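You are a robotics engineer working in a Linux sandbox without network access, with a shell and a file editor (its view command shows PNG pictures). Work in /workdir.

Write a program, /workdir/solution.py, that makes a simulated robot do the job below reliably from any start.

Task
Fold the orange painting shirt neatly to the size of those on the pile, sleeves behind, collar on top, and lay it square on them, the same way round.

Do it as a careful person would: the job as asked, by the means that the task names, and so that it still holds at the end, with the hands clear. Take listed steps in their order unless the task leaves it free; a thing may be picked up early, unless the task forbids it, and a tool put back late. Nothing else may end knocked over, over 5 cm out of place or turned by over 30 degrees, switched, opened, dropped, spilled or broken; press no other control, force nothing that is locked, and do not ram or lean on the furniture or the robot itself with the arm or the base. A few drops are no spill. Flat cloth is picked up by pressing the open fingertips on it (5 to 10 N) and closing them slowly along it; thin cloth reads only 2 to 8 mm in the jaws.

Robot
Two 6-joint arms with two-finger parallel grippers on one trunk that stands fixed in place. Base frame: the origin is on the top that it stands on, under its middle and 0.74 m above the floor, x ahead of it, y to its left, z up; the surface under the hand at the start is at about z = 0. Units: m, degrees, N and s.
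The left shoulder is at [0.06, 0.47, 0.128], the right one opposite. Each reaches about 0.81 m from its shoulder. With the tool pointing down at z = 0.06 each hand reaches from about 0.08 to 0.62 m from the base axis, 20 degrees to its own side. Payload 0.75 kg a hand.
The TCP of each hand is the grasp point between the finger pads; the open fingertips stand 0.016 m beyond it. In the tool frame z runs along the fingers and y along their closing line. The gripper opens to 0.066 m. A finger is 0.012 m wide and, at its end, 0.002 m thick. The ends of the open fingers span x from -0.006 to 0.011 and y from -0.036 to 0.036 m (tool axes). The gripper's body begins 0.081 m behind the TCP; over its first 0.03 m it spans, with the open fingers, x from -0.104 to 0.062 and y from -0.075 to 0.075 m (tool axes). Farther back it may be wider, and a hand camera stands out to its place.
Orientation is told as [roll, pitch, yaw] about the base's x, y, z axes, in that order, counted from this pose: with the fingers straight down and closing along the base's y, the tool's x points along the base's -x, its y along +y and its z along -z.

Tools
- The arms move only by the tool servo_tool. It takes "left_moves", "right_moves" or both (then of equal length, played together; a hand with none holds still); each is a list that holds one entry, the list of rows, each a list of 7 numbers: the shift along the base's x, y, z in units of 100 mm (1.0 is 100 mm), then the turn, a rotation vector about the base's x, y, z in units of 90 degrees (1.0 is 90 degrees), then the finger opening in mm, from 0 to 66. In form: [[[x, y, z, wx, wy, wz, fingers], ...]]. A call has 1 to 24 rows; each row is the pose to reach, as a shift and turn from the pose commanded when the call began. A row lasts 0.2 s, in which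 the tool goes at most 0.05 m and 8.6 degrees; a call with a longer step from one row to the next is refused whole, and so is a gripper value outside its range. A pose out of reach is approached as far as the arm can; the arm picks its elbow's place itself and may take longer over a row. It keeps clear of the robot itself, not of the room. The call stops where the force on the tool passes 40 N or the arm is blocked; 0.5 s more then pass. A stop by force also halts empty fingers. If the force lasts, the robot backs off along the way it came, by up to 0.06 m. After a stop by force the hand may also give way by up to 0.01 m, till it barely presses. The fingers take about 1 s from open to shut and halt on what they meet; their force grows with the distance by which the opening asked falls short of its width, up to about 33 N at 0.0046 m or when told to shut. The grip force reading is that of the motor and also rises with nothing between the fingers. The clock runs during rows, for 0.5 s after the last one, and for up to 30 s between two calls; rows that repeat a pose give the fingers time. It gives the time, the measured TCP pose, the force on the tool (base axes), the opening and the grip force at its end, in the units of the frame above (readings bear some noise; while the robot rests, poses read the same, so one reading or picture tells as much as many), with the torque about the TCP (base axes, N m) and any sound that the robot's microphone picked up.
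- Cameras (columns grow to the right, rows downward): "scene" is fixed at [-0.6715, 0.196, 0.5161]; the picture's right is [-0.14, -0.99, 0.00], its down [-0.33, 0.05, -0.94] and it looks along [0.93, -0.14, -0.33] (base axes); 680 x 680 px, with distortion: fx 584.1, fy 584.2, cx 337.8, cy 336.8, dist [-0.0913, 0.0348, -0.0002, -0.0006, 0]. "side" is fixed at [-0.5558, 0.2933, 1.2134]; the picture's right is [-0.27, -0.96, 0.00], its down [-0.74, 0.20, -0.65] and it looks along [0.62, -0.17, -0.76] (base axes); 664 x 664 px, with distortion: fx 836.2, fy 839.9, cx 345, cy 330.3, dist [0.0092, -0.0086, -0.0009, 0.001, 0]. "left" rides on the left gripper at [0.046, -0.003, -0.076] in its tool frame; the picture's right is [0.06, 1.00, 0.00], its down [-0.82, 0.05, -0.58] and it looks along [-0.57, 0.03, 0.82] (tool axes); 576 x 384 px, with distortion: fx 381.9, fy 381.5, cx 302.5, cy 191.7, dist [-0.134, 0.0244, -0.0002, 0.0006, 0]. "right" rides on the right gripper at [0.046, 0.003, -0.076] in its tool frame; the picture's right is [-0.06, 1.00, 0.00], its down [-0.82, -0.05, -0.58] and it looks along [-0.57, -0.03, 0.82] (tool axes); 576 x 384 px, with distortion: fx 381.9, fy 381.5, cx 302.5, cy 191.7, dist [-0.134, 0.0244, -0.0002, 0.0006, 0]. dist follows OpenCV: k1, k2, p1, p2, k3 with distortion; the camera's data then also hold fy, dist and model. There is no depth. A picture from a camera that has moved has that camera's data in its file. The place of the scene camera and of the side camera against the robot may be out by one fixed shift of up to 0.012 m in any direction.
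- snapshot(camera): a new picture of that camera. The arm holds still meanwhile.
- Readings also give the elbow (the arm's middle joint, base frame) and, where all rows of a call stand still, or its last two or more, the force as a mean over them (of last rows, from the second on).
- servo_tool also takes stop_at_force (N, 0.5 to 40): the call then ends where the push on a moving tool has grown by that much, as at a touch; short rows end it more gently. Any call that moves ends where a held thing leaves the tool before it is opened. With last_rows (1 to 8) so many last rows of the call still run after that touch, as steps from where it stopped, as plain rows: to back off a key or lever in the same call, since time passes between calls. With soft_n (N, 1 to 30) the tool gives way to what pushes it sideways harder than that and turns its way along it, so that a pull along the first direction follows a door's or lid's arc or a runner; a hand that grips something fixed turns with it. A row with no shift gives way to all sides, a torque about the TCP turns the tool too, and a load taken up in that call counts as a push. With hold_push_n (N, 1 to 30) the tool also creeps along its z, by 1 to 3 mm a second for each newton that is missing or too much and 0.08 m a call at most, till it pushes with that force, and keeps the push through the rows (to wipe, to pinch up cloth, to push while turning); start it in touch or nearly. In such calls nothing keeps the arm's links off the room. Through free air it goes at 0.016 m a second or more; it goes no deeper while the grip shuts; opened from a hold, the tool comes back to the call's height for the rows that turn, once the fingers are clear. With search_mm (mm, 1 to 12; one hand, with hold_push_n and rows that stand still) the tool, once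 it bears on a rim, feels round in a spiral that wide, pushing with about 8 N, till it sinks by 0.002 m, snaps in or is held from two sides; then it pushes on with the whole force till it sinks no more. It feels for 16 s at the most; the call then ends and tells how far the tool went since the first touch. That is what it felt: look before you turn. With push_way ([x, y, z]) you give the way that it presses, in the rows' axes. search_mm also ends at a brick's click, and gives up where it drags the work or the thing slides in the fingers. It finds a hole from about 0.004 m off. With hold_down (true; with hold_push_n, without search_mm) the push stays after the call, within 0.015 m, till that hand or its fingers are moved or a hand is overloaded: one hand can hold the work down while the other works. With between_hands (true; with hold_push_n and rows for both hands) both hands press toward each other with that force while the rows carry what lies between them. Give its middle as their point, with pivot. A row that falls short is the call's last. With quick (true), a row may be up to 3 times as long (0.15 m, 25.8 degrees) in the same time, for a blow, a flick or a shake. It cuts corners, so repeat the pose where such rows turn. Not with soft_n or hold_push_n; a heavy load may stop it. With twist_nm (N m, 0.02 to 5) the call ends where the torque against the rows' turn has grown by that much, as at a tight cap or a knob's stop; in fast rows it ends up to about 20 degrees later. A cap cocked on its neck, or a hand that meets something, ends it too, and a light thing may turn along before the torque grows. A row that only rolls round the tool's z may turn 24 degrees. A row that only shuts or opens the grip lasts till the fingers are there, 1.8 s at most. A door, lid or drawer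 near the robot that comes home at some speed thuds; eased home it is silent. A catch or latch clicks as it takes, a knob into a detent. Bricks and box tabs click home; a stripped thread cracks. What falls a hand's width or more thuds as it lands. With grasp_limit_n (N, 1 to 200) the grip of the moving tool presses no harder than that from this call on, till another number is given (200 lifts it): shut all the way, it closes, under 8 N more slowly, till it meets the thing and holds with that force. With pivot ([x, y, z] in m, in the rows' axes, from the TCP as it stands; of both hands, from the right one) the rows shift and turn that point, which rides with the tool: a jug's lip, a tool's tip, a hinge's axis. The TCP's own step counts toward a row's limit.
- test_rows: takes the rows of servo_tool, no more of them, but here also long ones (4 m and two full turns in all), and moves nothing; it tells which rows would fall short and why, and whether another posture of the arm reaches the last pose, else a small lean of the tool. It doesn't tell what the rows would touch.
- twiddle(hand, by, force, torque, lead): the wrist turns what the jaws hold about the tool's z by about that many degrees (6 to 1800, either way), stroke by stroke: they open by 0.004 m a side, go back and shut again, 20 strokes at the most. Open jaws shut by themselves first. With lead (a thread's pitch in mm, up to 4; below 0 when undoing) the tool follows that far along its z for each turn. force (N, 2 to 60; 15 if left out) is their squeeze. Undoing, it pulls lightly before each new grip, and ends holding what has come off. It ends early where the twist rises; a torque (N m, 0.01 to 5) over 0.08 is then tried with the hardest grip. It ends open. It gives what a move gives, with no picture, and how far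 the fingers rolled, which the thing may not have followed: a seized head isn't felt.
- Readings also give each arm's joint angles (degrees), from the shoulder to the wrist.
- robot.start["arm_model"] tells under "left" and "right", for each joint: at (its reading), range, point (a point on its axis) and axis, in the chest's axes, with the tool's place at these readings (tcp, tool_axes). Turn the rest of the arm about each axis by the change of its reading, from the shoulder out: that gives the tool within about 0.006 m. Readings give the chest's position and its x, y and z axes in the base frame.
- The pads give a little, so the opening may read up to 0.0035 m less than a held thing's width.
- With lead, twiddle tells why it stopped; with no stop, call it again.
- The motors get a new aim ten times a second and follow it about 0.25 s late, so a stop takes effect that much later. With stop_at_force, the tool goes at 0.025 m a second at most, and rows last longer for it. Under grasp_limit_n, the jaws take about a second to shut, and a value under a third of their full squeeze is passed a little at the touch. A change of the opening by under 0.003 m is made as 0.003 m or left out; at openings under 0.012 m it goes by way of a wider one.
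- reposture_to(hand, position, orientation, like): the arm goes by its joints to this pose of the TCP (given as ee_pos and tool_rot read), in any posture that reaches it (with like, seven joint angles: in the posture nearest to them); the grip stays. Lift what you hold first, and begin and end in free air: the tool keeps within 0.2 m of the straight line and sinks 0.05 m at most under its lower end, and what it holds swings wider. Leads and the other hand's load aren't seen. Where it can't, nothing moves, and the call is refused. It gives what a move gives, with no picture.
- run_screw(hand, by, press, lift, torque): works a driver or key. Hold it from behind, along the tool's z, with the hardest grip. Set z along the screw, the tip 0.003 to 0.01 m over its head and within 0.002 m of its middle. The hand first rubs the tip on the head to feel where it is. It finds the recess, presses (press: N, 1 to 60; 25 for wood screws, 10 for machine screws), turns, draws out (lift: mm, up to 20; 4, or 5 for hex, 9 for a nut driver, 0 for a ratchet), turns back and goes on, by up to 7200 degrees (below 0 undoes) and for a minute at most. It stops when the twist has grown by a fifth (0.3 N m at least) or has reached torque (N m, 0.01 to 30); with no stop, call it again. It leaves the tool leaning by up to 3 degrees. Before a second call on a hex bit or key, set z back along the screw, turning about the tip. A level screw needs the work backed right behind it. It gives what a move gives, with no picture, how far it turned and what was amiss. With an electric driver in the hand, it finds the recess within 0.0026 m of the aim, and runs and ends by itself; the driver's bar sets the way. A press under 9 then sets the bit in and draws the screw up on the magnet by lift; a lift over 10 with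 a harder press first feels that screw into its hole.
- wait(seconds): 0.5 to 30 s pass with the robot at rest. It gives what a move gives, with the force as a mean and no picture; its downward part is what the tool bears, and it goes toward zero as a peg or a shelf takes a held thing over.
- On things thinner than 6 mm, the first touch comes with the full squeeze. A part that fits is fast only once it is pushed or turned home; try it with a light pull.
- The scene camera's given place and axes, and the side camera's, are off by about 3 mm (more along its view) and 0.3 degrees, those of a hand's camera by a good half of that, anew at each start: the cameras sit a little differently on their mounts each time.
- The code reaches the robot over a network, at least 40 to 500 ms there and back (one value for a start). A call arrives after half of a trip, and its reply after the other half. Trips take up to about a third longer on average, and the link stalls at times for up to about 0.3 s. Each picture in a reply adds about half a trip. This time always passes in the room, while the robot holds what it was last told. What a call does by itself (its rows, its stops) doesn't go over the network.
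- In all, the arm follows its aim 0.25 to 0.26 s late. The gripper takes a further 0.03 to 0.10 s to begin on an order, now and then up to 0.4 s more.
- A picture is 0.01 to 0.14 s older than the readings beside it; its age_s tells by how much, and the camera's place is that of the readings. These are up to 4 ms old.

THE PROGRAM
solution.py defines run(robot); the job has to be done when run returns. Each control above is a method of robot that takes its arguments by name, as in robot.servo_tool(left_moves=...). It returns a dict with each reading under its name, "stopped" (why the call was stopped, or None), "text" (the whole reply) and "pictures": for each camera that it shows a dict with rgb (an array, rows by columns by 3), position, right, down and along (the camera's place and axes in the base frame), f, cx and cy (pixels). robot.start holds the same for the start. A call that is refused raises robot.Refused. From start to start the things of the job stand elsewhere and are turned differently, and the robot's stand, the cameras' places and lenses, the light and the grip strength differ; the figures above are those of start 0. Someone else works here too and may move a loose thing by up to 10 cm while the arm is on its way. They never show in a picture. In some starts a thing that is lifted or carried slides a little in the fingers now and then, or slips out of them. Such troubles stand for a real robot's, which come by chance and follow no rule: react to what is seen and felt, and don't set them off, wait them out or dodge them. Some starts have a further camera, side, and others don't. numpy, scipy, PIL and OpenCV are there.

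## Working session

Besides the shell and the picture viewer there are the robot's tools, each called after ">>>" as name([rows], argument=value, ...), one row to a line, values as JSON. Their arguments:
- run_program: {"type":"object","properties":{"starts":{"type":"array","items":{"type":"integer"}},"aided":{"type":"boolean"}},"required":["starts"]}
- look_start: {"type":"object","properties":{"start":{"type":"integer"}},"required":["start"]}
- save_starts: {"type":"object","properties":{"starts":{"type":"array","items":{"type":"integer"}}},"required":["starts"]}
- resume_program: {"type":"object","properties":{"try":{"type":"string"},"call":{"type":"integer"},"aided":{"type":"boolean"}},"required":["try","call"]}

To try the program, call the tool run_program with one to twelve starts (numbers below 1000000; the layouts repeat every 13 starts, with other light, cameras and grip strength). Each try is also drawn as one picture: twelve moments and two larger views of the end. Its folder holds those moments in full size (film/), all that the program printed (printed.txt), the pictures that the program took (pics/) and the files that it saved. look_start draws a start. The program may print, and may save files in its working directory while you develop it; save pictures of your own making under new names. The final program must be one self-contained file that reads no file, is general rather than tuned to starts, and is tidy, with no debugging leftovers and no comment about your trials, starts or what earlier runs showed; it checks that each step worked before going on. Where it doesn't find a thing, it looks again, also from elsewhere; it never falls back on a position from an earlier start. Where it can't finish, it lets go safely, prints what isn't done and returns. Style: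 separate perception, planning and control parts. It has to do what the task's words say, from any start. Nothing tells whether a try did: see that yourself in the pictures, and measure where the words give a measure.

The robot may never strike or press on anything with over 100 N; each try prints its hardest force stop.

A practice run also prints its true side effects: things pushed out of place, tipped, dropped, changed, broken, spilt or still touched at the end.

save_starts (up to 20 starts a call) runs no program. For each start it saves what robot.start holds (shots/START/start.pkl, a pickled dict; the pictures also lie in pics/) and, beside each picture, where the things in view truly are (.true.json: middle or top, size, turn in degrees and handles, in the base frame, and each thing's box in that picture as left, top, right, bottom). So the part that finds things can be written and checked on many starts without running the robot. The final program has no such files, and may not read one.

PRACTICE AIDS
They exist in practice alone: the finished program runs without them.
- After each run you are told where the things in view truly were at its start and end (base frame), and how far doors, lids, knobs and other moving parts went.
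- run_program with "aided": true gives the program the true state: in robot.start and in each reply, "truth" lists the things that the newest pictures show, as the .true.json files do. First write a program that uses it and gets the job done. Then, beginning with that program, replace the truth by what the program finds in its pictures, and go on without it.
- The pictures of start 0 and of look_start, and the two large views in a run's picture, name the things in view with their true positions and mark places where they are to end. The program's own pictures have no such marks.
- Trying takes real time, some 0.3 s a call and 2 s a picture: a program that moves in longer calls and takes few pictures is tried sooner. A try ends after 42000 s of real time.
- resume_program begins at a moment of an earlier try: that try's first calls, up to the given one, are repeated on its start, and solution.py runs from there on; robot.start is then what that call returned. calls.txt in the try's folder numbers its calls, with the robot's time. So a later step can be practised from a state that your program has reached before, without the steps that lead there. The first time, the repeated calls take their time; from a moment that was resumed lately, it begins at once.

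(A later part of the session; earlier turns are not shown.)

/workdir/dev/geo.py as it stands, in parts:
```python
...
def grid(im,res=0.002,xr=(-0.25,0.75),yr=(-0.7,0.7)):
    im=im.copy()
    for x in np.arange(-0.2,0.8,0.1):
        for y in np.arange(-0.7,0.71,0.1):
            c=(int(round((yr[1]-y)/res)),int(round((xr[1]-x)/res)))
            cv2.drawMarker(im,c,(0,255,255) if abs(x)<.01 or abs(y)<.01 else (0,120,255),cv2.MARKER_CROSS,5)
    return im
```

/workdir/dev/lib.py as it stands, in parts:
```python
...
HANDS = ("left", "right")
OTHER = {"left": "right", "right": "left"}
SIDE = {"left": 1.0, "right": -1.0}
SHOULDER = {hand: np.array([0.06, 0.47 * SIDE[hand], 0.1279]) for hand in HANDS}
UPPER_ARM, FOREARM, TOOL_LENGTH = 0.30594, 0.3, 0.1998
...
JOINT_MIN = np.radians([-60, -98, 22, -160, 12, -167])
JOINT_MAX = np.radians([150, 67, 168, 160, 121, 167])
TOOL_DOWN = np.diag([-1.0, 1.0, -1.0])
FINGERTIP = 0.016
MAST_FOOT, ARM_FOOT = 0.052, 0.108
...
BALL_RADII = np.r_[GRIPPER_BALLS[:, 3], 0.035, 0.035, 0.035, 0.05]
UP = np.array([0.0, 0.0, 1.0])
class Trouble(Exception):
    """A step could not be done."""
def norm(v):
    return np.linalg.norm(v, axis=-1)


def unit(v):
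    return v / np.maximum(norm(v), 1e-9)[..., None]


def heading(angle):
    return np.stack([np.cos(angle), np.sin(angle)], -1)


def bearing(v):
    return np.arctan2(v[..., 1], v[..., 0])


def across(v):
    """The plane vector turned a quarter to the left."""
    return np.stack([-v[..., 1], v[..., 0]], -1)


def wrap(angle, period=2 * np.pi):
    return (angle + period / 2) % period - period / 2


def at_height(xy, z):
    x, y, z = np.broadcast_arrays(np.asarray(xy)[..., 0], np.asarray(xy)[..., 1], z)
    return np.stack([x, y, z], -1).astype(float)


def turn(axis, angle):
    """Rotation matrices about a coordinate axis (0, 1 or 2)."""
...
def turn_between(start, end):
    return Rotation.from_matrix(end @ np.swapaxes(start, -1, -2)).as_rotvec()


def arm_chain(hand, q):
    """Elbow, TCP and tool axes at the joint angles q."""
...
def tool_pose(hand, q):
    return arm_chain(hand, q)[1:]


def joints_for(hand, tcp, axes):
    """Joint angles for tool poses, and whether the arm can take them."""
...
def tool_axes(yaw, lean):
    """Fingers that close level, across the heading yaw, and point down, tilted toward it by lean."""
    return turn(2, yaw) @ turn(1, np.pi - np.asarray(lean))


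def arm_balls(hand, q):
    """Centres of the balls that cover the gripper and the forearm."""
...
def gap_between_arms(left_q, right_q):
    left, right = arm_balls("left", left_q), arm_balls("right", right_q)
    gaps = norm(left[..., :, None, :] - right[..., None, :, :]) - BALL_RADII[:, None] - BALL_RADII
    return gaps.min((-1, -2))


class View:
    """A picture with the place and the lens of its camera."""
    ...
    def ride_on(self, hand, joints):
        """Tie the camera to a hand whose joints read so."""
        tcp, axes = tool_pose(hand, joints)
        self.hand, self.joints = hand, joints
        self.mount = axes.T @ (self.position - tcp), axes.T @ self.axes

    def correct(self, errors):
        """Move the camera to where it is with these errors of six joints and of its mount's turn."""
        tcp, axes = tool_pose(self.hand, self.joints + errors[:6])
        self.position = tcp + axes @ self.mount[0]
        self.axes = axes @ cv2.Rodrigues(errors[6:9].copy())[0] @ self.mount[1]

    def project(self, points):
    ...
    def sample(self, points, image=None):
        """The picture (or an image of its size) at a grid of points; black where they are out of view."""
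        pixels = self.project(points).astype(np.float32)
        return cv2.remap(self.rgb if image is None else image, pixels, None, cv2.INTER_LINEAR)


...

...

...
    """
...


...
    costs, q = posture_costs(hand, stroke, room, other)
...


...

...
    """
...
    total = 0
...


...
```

```bash
cd /workdir && cat > src/10_seeing.py <<'EOF'
# ======================================================================================
# Perception: colours, the map of the table, the calibration of the arms
# ======================================================================================

CELL = 0.002
MAP_ORIGIN = np.array([-0.26, -0.66])
MAP_SHAPE = (490, 660)
MAP_XY = MAP_ORIGIN + CELL * np.stack(np.indices(MAP_SHAPE), -1)
CLOTH_TOP = 0.004


def to_cells(xy):
    return (np.asarray(xy)[..., :2] - MAP_ORIGIN) / CELL


def read_map(layer, xy):
    cells = np.clip(np.rint(to_cells(xy)).astype(int), 0, np.array(MAP_SHAPE) - 1)
    return layer[cells[..., 0], cells[..., 1]]


def polygon_mask(polygon):
    mask = np.zeros(MAP_SHAPE, np.uint8)
    cv2.fillPoly(mask, [np.rint(to_cells(polygon)[:, ::-1] * 8).astype(np.int32)], 1, shift=3)
    return mask > 0


def depth_inside(mask):
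    """How far each cell lies inside the mask; below zero outside it."""
    inside = cv2.distanceTransform(mask.astype(np.uint8), cv2.DIST_L2, 5)
    outside = cv2.distanceTransform((~mask).astype(np.uint8), cv2.DIST_L2, 5)
    return CELL * np.where(mask, inside - 0.5, 0.5 - outside)


def disc(radius):
    return cv2.getStructuringElement(cv2.MORPH_ELLIPSE, (2 * radius + 1, 2 * radius + 1))


def morph(mask, operation, radius):
    return cv2.morphologyEx(mask.astype(np.uint8), operation, disc(radius)) > 0


def blobs(mask, least):
    """The connected parts of a mask that have at least so many cells, the largest first."""
    _, labels, stats, _ = cv2.connectedComponentsWithStats(mask.astype(np.uint8))
    sizes = stats[1:, cv2.CC_STAT_AREA]
    return [labels == i + 1 for i in np.argsort(-sizes) if sizes[i] >= least]


def outline(mask):
    contours, _ = cv2.findContours(mask.astype(np.uint8), cv2.RETR_EXTERNAL, cv2.CHAIN_APPROX_NONE)
    return MAP_ORIGIN + CELL * max(contours, key=len)[:, 0, ::-1]


def is_orange(rgb):
    hue, saturation, value = cv2.split(cv2.cvtColor(rgb, cv2.COLOR_RGB2HSV))
    return ((hue < 14) | (hue > 176)) & (saturation > 88) & (value > 42)


def is_blue(rgb):
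    red, green, blue = cv2.split(rgb.astype(np.float32))
    return (blue > 1.3 * green + 6) & (blue > 1.15 * red) & (blue > 70)


def is_pale(rgb):
    _, saturation, value = cv2.split(cv2.cvtColor(rgb, cv2.COLOR_RGB2HSV))
    return (saturation <= 88) & (value > 95)


def clear_of_fingers(view):
    """Where the picture is not covered by the open fingers of its own hand (255), with a rim of zeros."""
    mask = np.zeros(view.rgb.shape[:2], np.uint8)
    mask[3:-3, 3:-3] = 255
    if view.hand:
        for finger in ([(0, 124), (184, 85), (190, 130), (92, 384), (0, 384)],
                       [(576, 145), (428, 100), (417, 144), (494, 384), (576, 384)]):
            corners = np.array(finger)
            if view.hand == "right":
                corners[:, 0] = 606 - corners[:, 0]
                corners[corners[:, 0] == 30] += (-30, 9)
            cv2.fillPoly(mask, [corners.astype(np.int32)], 0)
    return mask


class Mosaic:
    """Pictures laid onto a level plane, each cell from the camera that sees it best."""

    def __init__(self, views, height=CLOTH_TOP):
        self.height = height
        self.views = []
        self.rgb = np.zeros(MAP_SHAPE + (3,), np.uint8)
        self.quality = np.zeros(MAP_SHAPE, np.float32)
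        for view in views:
            self.add(view)

    def add(self, view):
        points = at_height(MAP_XY, self.height)
        clear = view.sample(points, np.dstack([view.rgb, clear_of_fingers(view)]))
        rgb = np.ascontiguousarray(clear[..., :3])
        rays = view.position - points
        quality = (clear[..., 3] == 255) * (rays[..., 2] / norm(rays)) ** 3 / norm(rays) ** 0.5
        hidden = morph(~(is_orange(rgb) | is_blue(rgb)) & (rgb.max(-1) < 96), cv2.MORPH_OPEN, 2)
        quality = np.where(morph(hidden, cv2.MORPH_DILATE, 2), 1e-3 * quality, quality)
        better = quality > self.quality
        self.rgb[better], self.quality[better] = rgb[better], quality[better]
        self.views.append(view)

    @property
    def seen(self):
        return self.quality > 0.01


def find_flower(view, height, near=None):
    """The middle of the largest whole flower print on the plane at that height, or None."""
    rgb = view.sample(at_height(MAP_XY, height))
    for petals in blobs(is_blue(rgb), 300):
        heart = ndimage.binary_fill_holes(petals) & ~petals
        warmth = np.clip(rgb[..., 0].astype(float) - rgb[..., 2], 0, None)[heart]
        if petals.sum() > 3500 or (warmth > 40).sum() < 12:
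            continue
        middle = np.average(MAP_XY[heart], axis=0, weights=warmth)
        if norm(middle - MAP_XY[petals].mean(0)) < 0.012 and (near is None or norm(middle - near) < 0.16):
            return middle
    return None


def print_marks(views, flower):
    """Three marks on the pile's print, and their pixels in each hand view that shows it."""
    half, step = 85, 0.001
    offsets = step * (np.stack(np.indices((2 * half + 1, 2 * half + 1))[::-1], -1) - half)
    patches = []
    for view in views:
        middle = find_flower(view, flower[2], flower[:2])
        if middle is not None:
            points = at_height(middle + offsets, flower[2])
            shade = cv2.GaussianBlur(np.log(view.sample(points)[..., 1].astype(np.float32) + 5), (0, 0), 1.5)
            clear = (view.sample(points, clear_of_fingers(view)) == 255).astype(np.uint8)
            patches.append((unit(view.position - flower)[2] + clear[30:-30, 30:-30].mean(), view, middle, shade, clear))
    marks = np.array([[0, 0], [45, 0], [0, 45]])
    sightings = []
    if patches:
        template = max(patches, key=lambda patch: patch[0])[3][half - 44:half + 45, half - 44:half + 45].copy()
    for _, view, middle, shade, clear in patches:
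        warp = np.float32([[1, 0, half - 44], [0, 1, half - 44]])
        try:
            match, warp = cv2.findTransformECC(template, shade, warp, cv2.MOTION_AFFINE, (3, 60, 1e-5), clear, 3)
        except cv2.error:
            continue
        if match > 0.9:
            found = (marks + 44) @ warp[:, :2].T + warp[:, 2] - half
            sightings.append((view, view.project(at_height(middle + step * found, flower[2]))))
    return at_height(step * marks, 0), sightings


def fit_joint_errors(views, flower):
    """The errors of the joint readings that make all views of the pile's print agree.

    Gives the errors by hand, the print's place, and the views that agree with it.
    """
    spread = np.radians([1.0, 0.8, 0.6, 2.5, 2.0, 3.0, 0.15, 0.15, 0.15])
    values = np.zeros(27)

    def errors_of(values):
        return {"left": values[:9] * spread, "right": values[9:18] * spread}

    def misses(values):
        errors, shifts = errors_of(values), values[18:].reshape(3, 3)
        points = flower + 0.05 * shifts[0] + marks + 0.004 * shifts * [[0], [1], [1]]
        for view, _ in sightings:
            view.correct(errors[view.hand])
        return np.array([view.project(points) - pixels for view, pixels in sightings])

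    def residuals(values):
        miss = misses(values)
        return np.r_[miss[:, 0].ravel() / 0.6, (miss[:, 1:] - miss[:, :1]).ravel() / 0.5, values]

    for _ in range(2):
        marks, sightings = print_marks(views, flower)
        if len(sightings) < 4:
            return errors_of(values), flower, []
        values[18:] = 0
        values = least_squares(residuals, values, max_nfev=6).x
        values = least_squares(residuals, values, loss="cauchy", f_scale=3, max_nfev=25).x
        agreeing = [view for (view, _), miss in zip(sightings, misses(values)) if norm(miss[0]) < 2.5]
        flower = flower + 0.05 * values[18:21]
        for view in views:
            view.correct(errors_of(values)[view.hand])
    return errors_of(values), flower, agreeing


EOF
cat > src/20_reach.py <<'EOF'
# ======================================================================================
# Planning: postures and paths of the arms
# ======================================================================================

PARKED = np.radians([25, -42, 100, 0, 105, 0])
YAWS = np.radians(np.arange(-180, 180, 10))
LEANS = np.radians(np.arange(-110, 111, 5))
TOOL_CHOICES = tool_axes(YAWS[:, None], LEANS[None, :])
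TIP = np.array([0.002, 0.0, FINGERTIP])


class Room:
    """What the arms must keep clear of: the mast, their own bases, the table and the walls."""

    def __init__(self, wall_ahead=0.56, wall_behind=-0.2):
        self.wall_ahead, self.wall_behind = wall_ahead, wall_behind

    def gap(self, hand, q):
        balls = arm_balls(hand, q)
        x, y, z = np.moveaxis(balls, -1, 0)
        mast = np.hypot(x + 0.3 * np.clip(z - 0.08, 0, 0.5) - 0.07 * (z > 0.58), y)
        mast = mast - np.interp(z - BALL_RADII, [0.04, 0.1, 0.52, 0.6], [MAST_FOOT, 0.022, 0.022, 0.07])
        base = np.hypot(x - SHOULDER[hand][0], y - SHOULDER[hand][1])
        base = np.where(z < 0.2, base - np.where(z < 0.04, ARM_FOOT, 0.07), 1)
        table = np.where(np.arange(len(BALL_RADII)) < 2, 1, z - 0.015)
        walls = np.minimum(self.wall_ahead - x, x - self.wall_behind) - 0.01
        return (np.minimum(np.minimum(mast, base), np.minimum(table, walls)) - BALL_RADII).min(-1)


def camera_postures(hand, mount, target, room):
    """Postures in which the hand's camera looks at the target between its fingers, with the cameras' places."""
    x, y, z, spin = [grid.ravel() for grid in np.meshgrid(
        np.arange(0.1, 0.5, 0.05), SIDE[hand] * np.arange(-0.1, 0.46, 0.05), np.arange(0.22, 0.6, 0.06),
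        np.radians(np.arange(0, 360, 20)))]
    places = np.stack([x, y, z], -1)
    along = unit(target - places)
    right = unit(np.cross(along, [1.0, 0, 0]))
    camera = np.stack([right, np.cross(along, right), along], -1) @ turn(2, spin)
    axes = camera @ mount[1].T
    q, possible = joints_for(hand, places - axes @ mount[0], axes)
    possible &= (np.abs(q[:, 3]) < np.radians(60)) & (q[:, 4] > np.radians(25))
    q, places = q[possible], places[possible]
    clear = room.gap(hand, q) > 0.025
    return q[clear], places[clear]


def calibration_postures(hand, mount, flower, room, seed):
    """Postures on the hand's own side that look at the print from all round, in the order of the wrist's roll."""
    q, places = camera_postures(hand, mount, flower, room)
    own_side = (SIDE[hand] * arm_balls(hand, q)[..., 1] - BALL_RADII).min(-1) > 0.03
    q = q[own_side & (unit(places - flower)[:, 2] > 0.55)]
    scaled = q * [2, 2, 1.5, 1.5, 1.5, 0.7]
    chosen = [np.random.default_rng(seed).integers(len(q))]
    while len(chosen) < 8:
        chosen.append(np.argmax(norm(scaled[:, None] - scaled[chosen]).min(1)))
    return sorted(q[chosen], key=lambda posture: posture[5])


def overhead_posture(hand, mount, target, height, now, room):
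    """The posture that looks most nearly straight down on the target from about that height."""
    q, places = camera_postures(hand, mount, target, room)
    cost = (6 * (1 - unit(places - target)[:, 2]) + 4 * np.abs(norm(places - target) - height)
            + 0.08 * np.abs(q - now[hand]).max(-1))
    return q[np.argmin(cost)]


def joint_ramp(start, end):
    """Rows, by hand, that go straight in the joints at the pace of free moves."""
    count = 1
    for hand in HANDS:
        tcp, axes = tool_pose(hand, np.linspace(start[hand], end[hand], 13))
        count = max(count, 12 * norm(np.diff(tcp, axis=0)).max() / 0.085,
                    12 * norm(turn_between(axes[:-1], axes[1:])).max() / np.radians(21))
    return {hand: np.linspace(start[hand], end[hand], int(np.ceil(count)) + 1)[1:] for hand in HANDS}


def free_route(start, goal, room, fixed=()):
    """Rows from one pair of postures to another that keep clear of everything; fixed hands stay put."""
    def floor(hand, q):
        return (arm_balls(hand, q)[..., 2] - BALL_RADII).min(-1)

    def margins(postures):
        gaps = [gap_between_arms(postures["left"], postures["right"]) - 0.03]
        for hand in HANDS:
            gaps += [room.gap(hand, postures[hand]) - 0.015, floor(hand, postures[hand]) - 0.09]
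        return np.array([np.min(gap) for gap in gaps])

    def drawn_back(hand, share, amount):
        q = start[hand] + share * (goal[hand] - start[hand])
        return q if hand in fixed else q + amount * np.array([0.5, 1, 1, 1, 1, 0]) * (PARKED - q)

    allowed = np.minimum(np.minimum(margins(start), margins(goal)) - 0.004, 0)
    detours = [[]]
    for shares in ((0.5,), (0, 1)):
        for amounts in sorted(itertools.product((0, 0.3, 0.6, 1), repeat=2), key=sum)[1:]:
            detours.append([{hand: drawn_back(hand, share, amount) for hand, amount in zip(HANDS, amounts)}
                            for share in shares])
    for detour in detours:
        stations = [start] + detour + [goal]
        ramps = [joint_ramp(a, b) for a, b in zip(stations, stations[1:])]
        rows = {hand: np.concatenate([ramp[hand] for ramp in ramps]) for hand in HANDS}
        if np.all(margins(rows) >= allowed):
            return rows
    raise Trouble("no free way for the arms")


class Stroke:
    """A path of one hand's fingertips. The fingers should close across the heading yaw; firmness tells how
    much that matters at each point."""

    def __init__(self, points, yaw, firmness=1.0):
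        self.points = np.asarray(points, float)
        self.yaw = np.broadcast_to(yaw, len(self.points))
        self.firmness = np.broadcast_to(firmness, len(self.points))


def tcp_at(tips, axes):
    """Where the TCP is when the lower edge of the fingertips is at these points."""
    return tips - axes @ TIP + 0.007 * np.abs(axes[..., 2:, 0]) * UP


def posture_costs(hand, stroke, room, other_q):
    """For each point of a stroke and each way to hold the tool: how awkward that is (inf if impossible)."""
    q, possible = joints_for(hand, tcp_at(stroke.points[:, None, None], TOOL_CHOICES), TOOL_CHOICES)
    askew = wrap(YAWS - stroke.yaw[:, None], np.pi)
    cost = (8 * stroke.firmness[:, None] * askew ** 2)[..., None] + 0.5 * LEANS ** 2
    possible &= cost < 12
    gap = room.gap(hand, q[possible])
    if other_q is not None:
        pair = {hand: q[possible], OTHER[hand]: other_q[np.nonzero(possible)[0]]}
        gap = np.minimum(gap, gap_between_arms(pair["left"], pair["right"]) - 0.015)
    slack = np.minimum(q[possible] - JOINT_MIN, JOINT_MAX - q[possible]).min(-1)
    extra = np.full(cost.shape, np.inf)
    extra[possible] = np.where(gap > 0, 60 * np.clip(0.02 - gap, 0, 1) + 6 * np.clip(0.12 - slack, 0, 1), np.inf)
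    return cost + extra, q


def plan_stroke(hand, stroke, room, other_q=None, start_q=None):
    """Joint angles along a stroke, with the tool turned and leaned as little as the reach allows, and the cost."""
    costs, q = posture_costs(hand, stroke, room, other_q)
    total = costs[0]
    if start_q is not None:
        apart = np.where(np.isfinite(total), np.abs(q[0] - start_q).max(-1), np.inf)
        total = np.where(apart <= apart.min(), total, np.inf)
    moves = list(itertools.product(range(-1, 2), range(-3, 4)))
    origins = []
    for cost in costs[1:]:
        padded = np.pad(total, ((0, 0), (3, 3)), constant_values=np.inf)
        options = np.array([np.roll(padded, move, (0, 1))[:, 3:-3] + 0.12 * move[0] ** 2 + 0.08 * move[1] ** 2
                            for move in moves])
        origins.append(options.argmin(0))
        total = options.min(0) + cost
    if not np.isfinite(total.min()):
        raise Trouble(f"the {hand} hand cannot follow the path")
    states = [np.array(np.unravel_index(total.argmin(), total.shape))]
    for origin in origins[::-1]:
        states.append(states[-1] - moves[origin[states[-1][0] % len(YAWS), states[-1][1]]])
    states = np.array(states[::-1])
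    coarse = q[np.arange(len(states)), states[:, 0] % len(YAWS), states[:, 1]]
    eased = ndimage.gaussian_filter1d(states.astype(float), 1.0, axis=0, mode="nearest")
    axes = tool_axes(YAWS[0] + eased[:, 0] * (YAWS[1] - YAWS[0]), LEANS[0] + eased[:, 1] * (LEANS[1] - LEANS[0]))
    fine, possible = joints_for(hand, tcp_at(stroke.points, axes), axes)
    return np.where(possible[:, None], fine, coarse), total.min() / len(states)


def plan_strokes(strokes, room, now=None):
    """Joint angles for strokes of equal length that are played together, and the cost.

    now holds the postures of hands that go on from where they are, or that stay there.
    """
    now = now or {}
    count = len(next(iter(strokes.values())).points)
    tracks = {hand: np.tile(q, (count, 1)) for hand, q in now.items() if hand not in strokes}
    farthest_first = sorted(strokes, key=lambda hand: -norm(strokes[hand].points - SHOULDER[hand]).max())
    if len(strokes) == 2:
        near = farthest_first[1]
        tracks[near] = plan_stroke(near, strokes[near], Fence(room, strokes, near), None, now.get(near))[0]
    total = 0
    for hand in farthest_first:
        tracks[hand], cost = plan_stroke(hand, strokes[hand], room, tracks.get(OTHER[hand]), now.get(hand))
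        total += cost
    return {hand: tracks[hand] for hand in strokes}, total


def trace(corners, step):
    """Points along polylines (corners by line by xyz) that are walked in step, at most step apart."""
    corners = np.asarray(corners, float)
    steps = np.broadcast_to(step, len(corners) - 1)
    points = [corners[:1]]
    for a, b, longest in zip(corners, corners[1:], steps):
        points.append(np.linspace(a, b, max(1, int(np.ceil(np.max(norm(b - a)) / longest - 1e-6))) + 1)[1:])
    return np.concatenate(points)


EOF
python3 - <<'EOF'
s=open('/workdir/src/20_reach.py').read()
s=s.replace('''def posture_costs(hand, stroke, room, other_q):''','''def posture_costs(hand, stroke, room, other):''')
s=s.replace('''    """For each point of a stroke and each way to hold the tool: how awkward that is (inf if impossible)."""''','''    """For each point of a stroke and each way to hold the tool: how awkward that is (inf if impossible).

    other is the other arm's track of joint angles, or its stroke if that is yet to be planned, or None.
    """''')
s=s.replace('''    if other_q is not None:
        pair = {hand: q[possible], OTHER[hand]: other_q[np.nonzero(possible)[0]]}
''','''    index = np.nonzero(possible)[0]
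    crowding = 0
    if isinstance(other, Stroke):
        way = (other.points - stroke.points)[index, None]
        beyond = ((arm_balls(hand, q[possible]) - stroke.points[index, None] - way / 2) * unit(way)).sum(-1)
        crowding = 40 * np.clip((beyond + BALL_RADII).max(-1) + 0.01, 0, 1)
    elif other is not None:
        pair = {hand: q[possible], OTHER[hand]: other[index]}
''')
s=s.replace('''    extra[possible] = np.where(gap > 0, 60 * np.clip(0.02 - gap, 0, 1) + 6 * np.clip(0.12 - slack, 0, 1), np.inf)
''','''    tight = crowding + 60 * np.clip(0.02 - gap, 0, 1) + 6 * np.clip(0.12 - slack, 0, 1)
    extra[possible] = np.where(gap > 0, tight, np.inf)
''')
s=s.replace("def plan_stroke(hand, stroke, room, other_q=None, start_q=None):","def plan_stroke(hand, stroke, room, other=None, start_q=None):").replace("posture_costs(hand, stroke, room, other_q)","posture_costs(hand, stroke, room, other)")
s=s.replace('''    if len(strokes) == 2:
        near = farthest_first[1]
        tracks[near] = plan_stroke(near, strokes[near], Fence(room, strokes, near), None, now.get(near))[0]
''','')
s=s.replace('''        tracks[hand], cost = plan_stroke(hand, strokes[hand], room, tracks.get(OTHER[hand]), now.get(hand))
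''','''        other = tracks.get(OTHER[hand], strokes.get(OTHER[hand]))
        tracks[hand], cost = plan_stroke(hand, strokes[hand], room, other, now.get(hand))
''')
open('/workdir/src/20_reach.py','w').write(s)
EOF
cat > src/30_control.py <<'EOF'
# ======================================================================================
# Control: moving the arms, pinching and letting go
# ======================================================================================

OPEN = 66.0
JOINT_FRICTION = np.radians([0.1, 0.42, 0.42, 0.15, 0.15, 0.1])
# Sag of each joint by the lever of the elbow, of the wrist and of the tool (radians per metre).
JOINT_SAG = np.radians([[0, 0, 0], [1.22, 1.63, 1.5], [0, 1.55, 0.6], [0, 0, 2.4], [0, 0, 1.5], [0, 0, 0]])


def sag(hand, q):
    """How far the soft joints give under the arm's weight."""
    def heights(q):
        elbow, tcp, axes = arm_chain(hand, q)
        tool = TOOL_LENGTH * axes[..., 2, 2]
        return np.stack([elbow[..., 2], tcp[..., 2] - tool, tool], -1)

    levers = (heights(q[..., None, :] + 1e-4 * np.eye(6)) - heights(q)[..., None, :]) / 1e-4
    return -(JOINT_SAG * levers).sum(-1)


class Arms:
    """Both arms, driven by true joint angles: reading errors, sag and friction are made up for here."""

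    def __init__(self, robot):
        self.robot = robot
        self.reply = robot.start
        self.room = Room()
        self.errors = {hand: np.zeros(9) for hand in HANDS}
        self.opening = {hand: OPEN for hand in HANDS}
        self.posture, self.order, self.drift = {}, {}, {}
        for hand in HANDS:
            self.catch_up(hand)
        self.mount = {hand: self.view(hand).mount for hand in HANDS}

    def read_joints(self, hand):
        axes = Rotation.from_euler("xyz", self.reply[f"{hand}_tool_rot"], degrees=True).as_matrix() @ TOOL_DOWN
        return joints_for(hand, np.array(self.reply[f"{hand}_ee_pos"]), axes)[0]

    def catch_up(self, hand):
        """Take the arm's aim from its readings, as at the start or after a call that was cut short."""
        q = self.read_joints(hand)
        self.posture[hand] = q + self.errors[hand][:6]
        self.order[hand] = tool_pose(hand, q - sag(hand, q))
        self.drift[hand] = np.zeros(6)

    def set_errors(self, errors):
        for hand in HANDS:
            self.posture[hand] = self.posture[hand] + (errors[hand] - self.errors[hand])[:6]
        self.errors = errors

    def tip(self, hand, measured=False):
        """The lower edge of the fingertips, as aimed at or as measured."""
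        q = self.read_joints(hand) + self.errors[hand][:6] if measured else self.posture[hand]
        tcp, axes = tool_pose(hand, q)
        return tcp - tcp_at(np.zeros(3), axes)

    def holds(self, hand):
        return self.opening[hand] == 0 and self.reply[f"{hand}_grip_width"] > 0.0007

    def view(self, camera):
        view = View(self.robot.snapshot(camera=camera)["pictures"][camera])
        if camera in HANDS:
            view.ride_on(camera, self.read_joints(camera))
            view.correct(self.errors[camera])
        return view

    def orders_for(self, hand, track):
        """The poses to ask for so that the arm truly follows the track."""
        aims, before = [], self.posture[hand]
        for q in track:
            self.drift[hand] = np.clip(self.drift[hand] + (q - before) / np.radians(0.6), -1, 1)
            aims.append(q + JOINT_FRICTION * self.drift[hand])
            before = q
        return tool_pose(hand, np.array(aims) - sag(hand, track) - self.errors[hand][:6])

    def play(self, tracks, openings=None, quick=False):
        """Follow tracks of joint angles, a row each; rows that are too long for one step are split."""
        count = len(next(iter(tracks.values())))
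        tracks = {hand: np.vstack([self.posture[hand], track]) for hand, track in tracks.items()}
        longest, widest = (0.135, np.radians(23.5)) if quick else (0.0425, np.radians(7.2))
        parts = np.ones(count)
        for hand, track in tracks.items():
            tcp, axes = tool_pose(hand, track)
            parts = np.max([parts, norm(np.diff(tcp, axis=0)) / longest,
                            norm(turn_between(axes[:-1], axes[1:])) / widest], 0)
        times = np.concatenate([i + np.arange(1, n + 1) / n for i, n in enumerate(np.ceil(parts).astype(int))])
        grips = {hand: np.broadcast_to((openings or {}).get(hand, self.opening[hand]), count) for hand in tracks}
        for chunk in np.array_split(times, np.ceil(len(times) / 24)):
            self.send({hand: np.stack([np.interp(chunk, np.arange(count + 1), joint) for joint in track.T], -1)
                       for hand, track in tracks.items()},
                      {hand: grips[hand][np.ceil(chunk - 1e-9).astype(int) - 1] for hand in tracks}, quick)

    def send(self, tracks, openings, quick):
        moves = {}
        for hand, track in tracks.items():
            tcp, axes = self.orders_for(hand, track)
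            origin, origin_axes = self.order[hand]
            steps = norm(np.diff(np.vstack([origin, tcp]), axis=0))
            turns = norm(turn_between(np.concatenate([[origin_axes], axes[:-1]]), axes))
            quick = bool(quick or steps.max() > 0.0498 or turns.max() > np.radians(8.5))
            moves[f"{hand}_moves"] = [np.column_stack(
                [10 * (tcp - origin), turn_between(origin_axes, axes) / (np.pi / 2), openings[hand]]).tolist()]
            self.posture[hand], self.order[hand] = track[-1], (tcp[-1], axes[-1])
            self.opening[hand] = float(openings[hand][-1])
        self.reply = self.robot.servo_tool(**moves, **({"quick": True} if quick else {}))
        astray = [hand for hand in tracks if norm(self.tip(hand, True) - self.tip(hand)) > 0.035]
        if self.reply["stopped"] or astray:
            for hand in tracks:
                self.catch_up(hand)
            raise Trouble(f"a move was cut short ({self.reply['stopped'] or 'it fell short'})")

    def go(self, postures, openings=None):
        """Move through free air."""
        fixed = [hand for hand in HANDS if self.opening[hand] == 0 and hand not in postures]
        rows = free_route(self.posture, {**self.posture, **postures}, self.room, fixed)
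        moving = [hand for hand in HANDS if hand in postures or np.abs(rows[hand] - self.posture[hand]).max() > 1e-6]
        self.play({hand: np.vstack([rows[hand], rows[hand][-1]]) for hand in moving}, openings, quick=True)

    def shifted(self, hand, shift):
        """The posture with the tool moved so and not turned."""
        tcp, axes = tool_pose(hand, self.posture[hand])
        return joints_for(hand, tcp + shift, axes)[0]

    def follow(self, strokes, quick=False):
        """Go on along strokes that begin where the fingertips are."""
        tracks, _ = plan_strokes(strokes, self.room, self.posture)
        self.play({hand: track[1:] for hand, track in tracks.items()}, quick=quick)


EOF
cat > dev/hooks.py <<'EOF'

# ---------------- dev hooks
import pickle, time, os, re, traceback
np.set_printoptions(precision=4, suppress=True, linewidth=220)
class Dev:
    calls=0; truth=None; state={}; f=None; t0=time.time()
def log(*a):
    if Dev.f is None: Dev.f=open('log.txt','a')
    print(*a,file=Dev.f,flush=True)
def shirt_truth():
    return next((t for t in Dev.truth or [] if 'painting' in t['name']),None)
def start_no(): return int(re.search(r'start(\d+)',os.getcwd()).group(1))
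class Proxy:
    def __init__(s,r): s.r=r; s.start=r.start; s.Refused=r.Refused; Dev.truth=r.start.get('truth')
    def __getattr__(s,n):
        def f(**k):
            o=getattr(s.r,n)(**k); Dev.calls+=1
            if o.get('truth') and any('painting' in t['name'] for t in o['truth']): Dev.truth=o['truth']
            return o
        return f
def save_state(arms):
    d={k:v for k,v in arms.__dict__.items() if k not in('robot','room')}; d['room']=dict(arms.room.__dict__)
    pickle.dump((d,Dev.state),open(f'd/st{Dev.calls:03d}.pkl','wb'))
def load_arms(robot,path):
    d,Dev.state=pickle.load(open(path,'rb')); a=Arms.__new__(Arms); a.__dict__.update(d); a.room=Room(); a.room.__dict__.update(d['room']); a.robot=robot
    Dev.calls=int(re.search(r'st(\d+)\.pkl',path).group(1)); return a
_send,_view=Arms.send,Arms.view
def send(self,tracks,openings,quick):
    try: _send(self,tracks,openings,quick)
    finally:
        o=self.reply
        x=[l for l in o['text'].split('\n') if not l.startswith(('left_','right_','clock','chest','left joints','right joints'))]
        for h in tracks:
            log(f"#{Dev.calls} t={o['clock']:.1f} r={time.time()-Dev.t0:.0f} {h[0]} n={len(tracks[h])}{'q' if quick else ''} tip",self.tip(h).round(3),'err',((self.tip(h,True)-self.tip(h))*1e3).round(1),'q',np.degrees(self.posture[h]).round().astype(int),'F',o[h+'_wrist_force'],'w',round(o[h+'_grip_width']*1e3,1),o[h+'_finger_force'],o['stopped'] or '',x or '')
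        save_state(self)
def view(self,camera):
    v=_view(self,camera); d=dict(v.__dict__); d['rgb']=cv2.imencode('.png',v.rgb)[1]; d['truth']=Dev.truth
    pickle.dump(d,open(f'd/v{Dev.calls:03d}_{camera}.pkl','wb')); t=shirt_truth(); v.no=Dev.calls
    log(f'#{Dev.calls} view {camera}',*([t['own_corners'],t['neck'],t['lies_open'],t['top_z']] if t else []))
    if hasattr(self,'mount'): save_state(self)
    return v
Arms.send,Arms.view=send,view
def show(rgb,name,marks=(),polys=()):
    a=cv2.resize(rgb,None,fx=2,fy=2,interpolation=cv2.INTER_LINEAR)
    for p in polys: cv2.polylines(a,[np.int32(to_cells(p)[:,::-1]*2+1)],True,(0,255,0),1)
    for m in marks: cv2.circle(a,tuple(np.int32(to_cells(m)[::-1]*2+1).tolist()),4,(0,255,255),-1)
    cv2.imwrite(f'm{Dev.calls:03d}_{name}.jpg',a[::-1,::-1,::-1])
os.makedirs('d',exist_ok=True) if 'runs' in os.getcwd() else None
EOF
cat > dev/build.sh <<'EOF'
#!/bin/bash
cd /workdir
if [ $# = 0 ]; then cat src/*.py > solution.py; else cat src/*.py dev/hooks.py "$@" > solution.py; fi
cat src/*.py dev/hooks.py > dev/lib.py
python3 -m py_compile solution.py && echo built; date
EOF
chmod +x dev/build.sh
cat > dev/x_common.py <<'EOF'

def calibrate(arms, flower):
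    plans={h:calibration_postures(h,arms.mount[h],flower,arms.room,0) for h in HANDS}
    views=[]
    for i in range(8):
        arms.go({h:plans[h][i] for h in HANDS}); views+=[arms.view(h) for h in HANDS]
    t=time.time();errors,flower,good=fit_joint_errors(views,flower); arms.set_errors(errors)
    log('CAL',flower,len(good),{h:np.degrees(e).round(2) for h,e in errors.items()},time.time()-t)
    return flower,views
def survey(arms,targets,name,height=.5):
    m=Mosaic([])
    for h,xy in targets:
        o=OTHER[h]; q=overhead_posture(h,arms.mount[h],at_height(xy,0),height,arms.posture,arms.room)
        g={h:q}
        if arms.opening[o]>0: g[o]=np.r_[PARKED[:5],arms.posture[o][5]]
        arms.go(g,{k:OPEN for k in g}); m.add(arms.view(h))
    show(m.rgb,name); return m
def pinch(arms,strokes,width=30,press=.004,hover=.06):
    """strokes start at table level"""
    still={h:arms.posture[h] for h in HANDS if h not in strokes and arms.opening[h]==0}
    tracks,cost=plan_strokes(strokes,arms.room,still); log('cost',cost)
    def at(h,dz):
        tcp,axes=tool_pose(h,tracks[h][0]); back=np.array([*axes[:2,2],0])*max(dz,0)*.5
        return joints_for(h,tcp+dz*UP-back,axes)[0]
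    g={h:at(h,hover) for h in strokes}
    for h in HANDS:
        if h not in strokes and h not in still: g[h]=np.r_[PARKED[:5],arms.posture[h][5]]
    arms.go(g,{h:width for h in strokes})
    arms.play({h:np.array([at(h,z) for z in (.025,.008,-press,-press,-press,-press)]) for h in strokes},{h:[width]*4+[width/2,0] for h in strokes})
    return {h:t[1:] for h,t in tracks.items()}
def release(arms,hands,width=25,rise=.07):
    def at(h,dz):
        tcp,axes=tool_pose(h,arms.posture[h]); return arms.shifted(h,dz*UP-np.array([*axes[:2,2],0])*dz*.7)
    arms.play({h:np.array([at(h,z) for z in (0,.015,.04,rise)]) for h in hands},{h:width for h in hands})
EOF
cat > dev/x1.py <<'EOF'

def run(robot):
    robot=Proxy(robot); arms=Arms(robot); k=start_no()
    pile=max([t for t in robot.start['truth'] if 'folded' in t['name']],key=lambda t:t['centre'][2])
    u=heading(np.radians(pile['yaw']+90)); flower=at_height(np.array(pile['centre'][:2])-.06*u,.04)
    flower,_=calibrate(arms,flower); arms.room.wall_ahead={1:.6,7:.59}.get(k%13,.64)
    A,B='left','right'
    sh=shirt_truth(); survey(arms,[(A,sh['centre'][:2])],'heap',.35)
    P=np.array(sh['neck'][:2]); yaw=bearing(P-sh['centre'][:2])
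    def hang(h,P,yaw,H,E,L,width):
        pts=trace([at_height(P,0),at_height(P,.08),at_height(H,L+.03),at_height(H,L-.015),at_height(E,L-.15)],.042)
        return pinch(arms,{h:Stroke(pts,yaw,np.r_[3,np.zeros(len(pts)-1)])},width,hover=.09)
    arms.play(hang(A,P,yaw,[.33,.03],[.33,.25],.47,45))
    def tip_of(h,which,name):
        o=OTHER[h]; t=arms.tip(o)
        q=overhead_posture(h,arms.mount[h],np.array([t[0],t[1]+SIDE[h]*.14,0]),.35,arms.posture,arms.room)
        Q,pl=camera_postures(h,arms.mount[h],np.array([t[0],t[1]+SIDE[h]*.14,0]),arms.room)
        ok=(norm(arm_balls(h,Q)[...,:2]-t[:2])-BALL_RADII).min(-1)>.09
        c=norm(pl-[t[0],t[1]+SIDE[h]*.2,.32])+.03*np.abs(Q[:,5])+~ok*9
        arms.go({h:Q[np.argmin(c)]},{h:OPEN}); m=Mosaic([arms.view(h)]); arms.view('side')
        c=np.array(shirt_truth()['own_corners'])[:,:2]; show(m.rgb,name,c); c=c[which]
        G=c[np.argmax(norm(c-t[:2]))]; d=unit(t[:2]-G); return G+.015*d,bearing(d)
    G,yaw=tip_of(B,[0,1],'tip1')
    tr=pinch(arms,{B:Stroke(trace([at_height(G,0),at_height(G,.08)],.042),yaw)},40)
    arms.play(tr); t=arms.tip(A); arms.follow({A:Stroke(trace([t,[.33,.36,.2]],.042),0,0)})
    release(arms,[A],40); arms.go({A:PARKED},{A:OPEN})
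    L=.55; H=[.3,.14]
    arms.follow({B:Stroke(trace([arms.tip(B),at_height([.3,.05],L+.04),at_height(H,L+.0),at_height(H,L-.03),at_height([.3,-.04],L-.16)],.042),0,0)})
    G,yaw=tip_of(A,[2,3],'tip2')
    tr=pinch(arms,{A:Stroke(trace([at_height(G,0),at_height(G,.04)],.042),yaw)},40); arms.play(tr)
    D=.49; y0=.0
    pts=trace([[arms.tip(A),arms.tip(B)],[[.3,y0+D-.08,.3],[.3,y0-.04,.42]],[[.24,y0+D-.03,.38],[.16,y0-.03,.38]],[[.24,y0+D,.3],[.16,y0+.01,.3]],[[.48,y0+D,.04],[.48,y0,.04]],[[.52,y0+D,.012],[.52,y0,.012]]],.042)
    arms.follow({A:Stroke(pts[:,0],np.pi/2,.05),B:Stroke(pts[:,1],np.pi/2,.05)})
    arms.view('side')
    release(arms,HANDS)
    survey(arms,[(A,[.36,.36]),(A,[.36,.14])],'diag')
    sh=shirt_truth(); S=np.array(sh['own_corners'])[2:,:2]; N=np.array(sh['neck'][:2]); S=S[np.argsort(-S[:,1])]
    share=[.93,.6,.75][k%3]; G=N+(S-N)*share; inward=across(unit(S[0]-S[1])); inward*=np.sign(inward@(np.array(sh['centre'][:2])-N)); G=G+.012*inward
    W=norm(G[0]-G[1])/2; yc=.2; log('W',W,share)
    def pair(x,z): return [[x,yc+W,z],[x,yc-W,z]]
    mid=G.mean(0); a0=bearing(G[0]-G[1]); cs=[at_height(G,0),at_height(G,.08)]
    for s in (.33,.66,1):
        c=mid+s*([.27,yc-.05]-mid); d=heading(a0+s*(np.pi/2-a0))*W; cs.append(at_height([c+d,c-d],.08+s*.38))
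    pts=trace(cs,.042); yw=bearing(pts[:,0]-pts[:,1]); f=np.r_[3,np.full(len(pts)-1,.15)]
    arms.play(pinch(arms,{A:Stroke(pts[:,0],yw,f),B:Stroke(pts[:,1],yw,f)},36))
    arms.view('scene');arms.view('side')
    pts=trace([[arms.tip(A),arms.tip(B)],pair(.15,.44),pair(.15,.38),pair(.47,.06),pair(.53,.012)],.042)
    arms.follow({A:Stroke(pts[:,0],np.pi/2,.3),B:Stroke(pts[:,1],np.pi/2,.3)})
    release(arms,HANDS)
    survey(arms,[(A,[.34,.32]),(A,[.34,.08])],'flat');arms.view('side')
EOF
cat > dev/fake.py <<'EOF'
"""kinematic stand-in for the robot, to catch crashes before a run"""
import sys,os,pickle,json,numpy as np,shutil
from scipy.spatial.transform import Rotation as Ro
k=int(sys.argv[1]); st=pickle.load(open(f'/workdir/shots/{k}/start.pkl','rb')); st['truth']=json.load(open(f'/workdir/shots/{k}/pics/000_scene.true.json'))['things']
d=f'/tmp/runs/fake_start{k}'; shutil.rmtree(d,ignore_errors=True); os.makedirs(d); os.chdir(d)
sys.path.insert(0,'/workdir'); import solution as S
class R:
    start=st; Refused=ValueError; t=0
    P={h:np.array(st[h+'_ee_pos']) for h in S.HANDS}; A={h:Ro.from_euler('xyz',st[h+'_tool_rot'],degrees=True).as_matrix()@S.TOOL_DOWN for h in S.HANDS}
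    P0=dict(P);A0=dict(A);last=dict(st)
    def servo_tool(s,**k):
        o=dict(s.last)
        for h in S.HANDS:
            if h+'_moves' in k:
                r=np.array(k[h+'_moves'][0]);n=len(r);assert n<=24; s.P[h]=s.P[h]+r[-1,:3]/10; s.A[h]=Ro.from_rotvec(r[-1,3:6]*np.pi/2).as_matrix()@s.A[h]
                o[h+'_ee_pos']=s.P[h];o[h+'_tool_rot']=Ro.from_matrix(s.A[h]@S.TOOL_DOWN).as_euler('xyz',degrees=True);o[h+'_grip_width']=max(r[-1,6]/1e3,.003)
        s.t+=n*.2+.8;o['clock']=s.t;s.last=o;o.pop('truth',0);return o
    def snapshot(s,camera):
        p=dict(st['pictures'][camera]);s.t+=.2
        if camera in s.P:
            M=s.A[camera]@s.A0[camera].T;p['position']=s.P[camera]+M@(p['position']-s.P0[camera])
            for a in('right','down','along'):p[a]=M@p[a]
        if hasattr(S,'fake_truth'): S.fake_truth()
        return {'pictures':{camera:p}}
if len(sys.argv)>2: exec(open(sys.argv[2]).read(),S.__dict__)
S.run(R())
EOF
cat > /tmp/ft.py <<'EOF'
def fake_truth():
    t=shirt_truth()
    if Dev.calls>30: t['own_corners']=[[.33,.08,0],[.33,.14,0],[.3,.12,0],[.3,0,0]]
    if Dev.calls>50: t['own_corners']=[[.52,.0,0],[.33,.14,0],[.52,.5,0],[.2,0.13,0]];t['neck']=[.32,.36,0];t['centre']=[.42,.25,0]
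EOF
dev/build.sh dev/x_common.py dev/x1.py; for k in 0 1 8; do python3 dev/fake.py $k /tmp/ft.py 2>&1 | tail -8; done; grep -v view /tmp/runs/fake_start8/log.txt | cut -c1-110 | tail -50
```

```text
built
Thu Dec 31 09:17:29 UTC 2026
    tracks, _ = plan_strokes(strokes, self.room, self.posture)
                ~~~~~~~~~~~~^^^^^^^^^^^^^^^^^^^^^^^^^^^^^^^^^^
  File "/workdir/solution.py", line 553, in plan_strokes
    tracks[hand], cost = plan_stroke(hand, strokes[hand], room, other, now.get(hand))
                         ~~~~~~~~~~~^^^^^^^^^^^^^^^^^^^^^^^^^^^^^^^^^^^^^^^^^^^^^^^^^
  File "/workdir/solution.py", line 529, in plan_stroke
    raise Trouble(f"the {hand} hand cannot follow the path")
solution.Trouble: the left hand cannot follow the path
  File "/workdir/solution.py", line 751, in calibrate
    arms.go({h:plans[h][i] for h in HANDS}); views+=[arms.view(h) for h in HANDS]
    ~~~~~~~^^^^^^^^^^^^^^^^^^^^^^^^^^^^^^^^
  File "/workdir/solution.py", line 683, in go
    rows = free_route(self.posture, {**self.posture, **postures}, self.room, fixed)
  File "/workdir/solution.py", line 469, in free_route
    raise Trouble("no free way for the arms")
solution.Trouble: no free way for the arms
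CAL [ 0.2239 -0.2894  0.04  ] 0 {'left': array([0., 0., 0., 0., 0., 0., 0., 0., 0.]), 'right': array([0., 0., 
#27 t=24.6 r=1 l n=6q tip [0.248 0.034 0.235] err [ 2.  -2.4  6.6] q [ 61   0  93  16  56 153] F [-0.5, 0.1, -
#27 t=24.6 r=1 r n=6q tip [ 0.208 -0.401  0.342] err [-1.8  0.  -4.3] q [ 25 -42 100   0 105 164] F [-0.9, 0.0
cost 0.2551155590414621
#29 t=27.0 r=2 l n=7q tip [0.324 0.023 0.09 ] err [ 2.4 -3.8  7.4] q [62 29 72 -7 72 44] F [-0.5, 0.1, -0.1] w
#29 t=27.0 r=2 r n=7q tip [ 0.208 -0.401  0.342] err [-1.8  0.  -4.3] q [ 25 -42 100   0 105 164] F [-0.9, 0.0
#30 t=29.2 r=2 l n=7 tip [ 0.331  0.02  -0.004] err [ 2.3 -1.9  3.1] q [62 36 78 -8 58 45] F [-0.5, 0.1, -0.1]
#31 t=32.8 r=2 l n=14 tip [0.33  0.028 0.424] err [-2.5  6.4 14.7] q [ 65  17  34 -15  87  17] F [-0.5, 0.1, -
#32 t=36.2 r=2 l n=13 tip [0.33 0.25 0.32] err [-1.2  1.3  2.8] q [ 36 -13  85   5  88 -13] F [-0.5, 0.1, -0.1
#33 t=38.6 r=2 r n=8q tip [0.335 0.081 0.239] err [-3.5  0.8  9.9] q [ 50  47  23  41  89 113] F [-0.9, 0.0, 0
cost 0.03426945972600471
#36 t=40.6 r=2 r n=4q tip [0.33  0.087 0.06 ] err [-0.7  2.3  4.3] q [ 62  50  41   7  76 151] F [-0.9, 0.0, 0
#37 t=42.6 r=2 r n=6 tip [ 0.33   0.095 -0.004] err [-0.4  3.4  4.7] q [ 62  54  45   8  68 150] F [-0.9, 0.0,
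#38 t=44.0 r=2 r n=3 tip [0.33  0.095 0.08 ] err [-0.1  3.5 14.5] q [ 62  53  31   7  83 152] F [-0.9, 0.0, 0.
#39 t=45.6 r=2 l n=4 tip [0.33 0.36 0.2 ] err [ 0.7 -0.2  1.1] q [ 16 -22 115   9  74 -35] F [-0.5, 0.1, -0.1]
#40 t=47.2 r=2 l n=4 tip [0.322 0.37  0.27 ] err [ 0.7 -0.3  5.5] q [ 15 -23 103   9  88 -35] F [-0.5, 0.1, -0
#41 t=48.6 r=2 l n=3q tip [0.205 0.403 0.341] err [-0.5  0.8  2.2] q [ 25 -42 100   0 105   0] F [-0.5, 0.1, -
#42 t=52.4 r=2 r n=15 tip [0.302 0.053 0.551] err [ -9.6 -11.1  17.3] q [ 57  16  34  29  53 157] F [-0.9, 0.0
#43 t=56.2 r=2 r n=15 tip [ 0.3  -0.04  0.39] err [-4.  -3.8  6.7] q [ 52  -1  70  24  65 150] F [-0.9, 0.0, 0
#44 t=58.0 r=2 l n=5q tip [0.283 0.136 0.236] err [-0.3 -1.3  3.6] q [ 42  22  62  31 116  44] F [-0.5, 0.1, -
cost 0.0
#47 t=60.6 r=2 l n=7q tip [0.3   0.105 0.06 ] err [ 1.7 -2.3  6.3] q [ 57  20  93   0  68 147] F [-0.5, 0.1, -
#48 t=62.6 r=2 l n=6 tip [ 0.3    0.105 -0.004] err [ 1.4 -1.8  0. ] q [ 57  25  97   0  57 147] F [-0.5, 0.1,
#49 t=63.8 r=2 l n=2 tip [0.3   0.105 0.04 ] err [ 4.  -5.8 10.4] q [ 57  21  94   0  64 147] F [-0.5, 0.1, -0
#50 t=68.2 r=3 l n=18 tip [0.24 0.46 0.38] err [-1.6 -1.4  1.9] q [-14 -28  84  16 120 113] F [-0.5, 0.1, -0.1
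#50 t=68.2 r=3 r n=18 tip [ 0.16 -0.03  0.38] err [-2.1 -1.7  1.9] q [ 73  18  34  10 110 158] F [-0.9, 0.0, 0
#51 t=72.4 r=3 l n=17 tip [0.52  0.49  0.012] err [ 7.4 -0.8  4.8] q [-5 28 89  6 63 82] F [-0.5, 0.1, -0.1] w
#51 t=72.4 r=3 r n=17 tip [0.52  0.    0.012] err [ 3.9  4.  11.7] q [ 41  59  34  15  69 138] F [-0.9, 0.0, 0
#53 t=74.2 r=3 l n=4 tip [0.52  0.494 0.082] err [ 5.5  0.2 11.9] q [-6 23 83  5 75 83] F [-0.5, 0.1, -0.1] w 
#53 t=74.2 r=3 r n=4 tip [ 0.517 -0.019  0.082] err [ 1.4  1.8 18.3] q [ 40  52  34  15  76 138] F [-0.9, 0.0,
#54 t=76.8 r=3 l n=9q tip [0.354 0.335 0.415] err [-4.8 -1.6  5.8] q [  3  -8  65  35 109 115] F [-0.5, 0.1, -
#54 t=76.8 r=3 r n=9q tip [ 0.207 -0.4    0.343] err [-2.4 -1.3 -4.6] q [ 25 -42 100   0 105 138] F [-0.9, 0.0
#56 t=78.6 r=3 l n=4q tip [0.349 0.132 0.415] err [-2.3  0.7  3.7] q [ 34  17  32  34 109 129] F [-0.5, 0.1, -
#56 t=78.6 r=3 r n=4q tip [ 0.207 -0.4    0.343] err [-2.4 -1.3 -4.6] q [ 25 -42 100   0 105 138] F [-0.9, 0.0
W 0.18344362212952514 0.75
cost 0.34952433292578233
#58 t=82.2 r=4 l n=13q tip [0.481 0.459 0.06 ] err [ 2.   1.1 -0.2] q [   0   19   94    4   71 -132] F [-0.5,
#58 t=82.2 r=4 r n=13q tip [0.229 0.168 0.06 ] err [-0.7  5.1 12.1] q [ 80  49  45 -17  60  35] F [-0.9, 0.0, 
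#59 t=84.2 r=4 l n=6 tip [ 0.479  0.457 -0.004] err [ 2.3  0.5 -0.2] q [   0   24   99    4   60 -132] F [-0.5
#59 t=84.2 r=4 r n=6 tip [ 0.239  0.18  -0.004] err [ 1.   6.3 12.7] q [ 79  57  44 -17  54  36] F [-0.9, 0.0,
#60 t=88.8 r=4 l n=19 tip [0.27  0.333 0.46 ] err [-4.9 -0.4  3.1] q [  9 -18  63  32 115 -43] F [-0.5, 0.1, -
#60 t=88.8 r=4 r n=19 tip [ 0.27  -0.033  0.46 ] err [-5.5 -7.1 11. ] q [ 57  14  30  16  93 -16] F [-0.9, 0.0
#63 t=94.8 r=4 l n=24 tip [0.53  0.383 0.012] err [ 7.7 -0.2  5.6] q [  8  30  85   6  64 -84] F [-0.5, 0.1, -
#63 t=94.8 r=4 r n=24 tip [0.53  0.017 0.012] err [ 3.1  2.9 12.6] q [ 40  64  26  21  69 -47] F [-0.9, 0.0, 0
#64 t=96.4 r=4 l n=4 tip [0.53  0.388 0.082] err [ 5.7  0.4 12.8] q [  8  26  79   5  75 -83] F [-0.5, 0.1, -0
#64 t=96.4 r=4 r n=4 tip [ 0.527 -0.008  0.082] err [-0.   0.4 15.5] q [ 38  55  31  21  73 -47] F [-0.9, 0.0,
#65 t=99.0 r=4 l n=9q tip [0.361 0.355 0.415] err [-2.6  3.7  5.6] q [  42   -6   62  -35  113 -118] F [-0.5, 
#65 t=99.0 r=4 r n=9q tip [ 0.206 -0.404  0.342] err [-2.6 -1.9 -4.5] q [ 25 -42 100   0 105 -47] F [-0.9, 0.0
#67 t=101.0 r=4 l n=5q tip [0.364 0.09  0.415] err [-0.9  1.2  5.8] q [  60   22   24  -21  104 -153] F [-0.5,
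#67 t=101.0 r=4 r n=5q tip [ 0.206 -0.404  0.342] err [-2.6 -1.9 -4.5] q [ 25 -42 100   0 105 -47] F [-0.9, 0.
```

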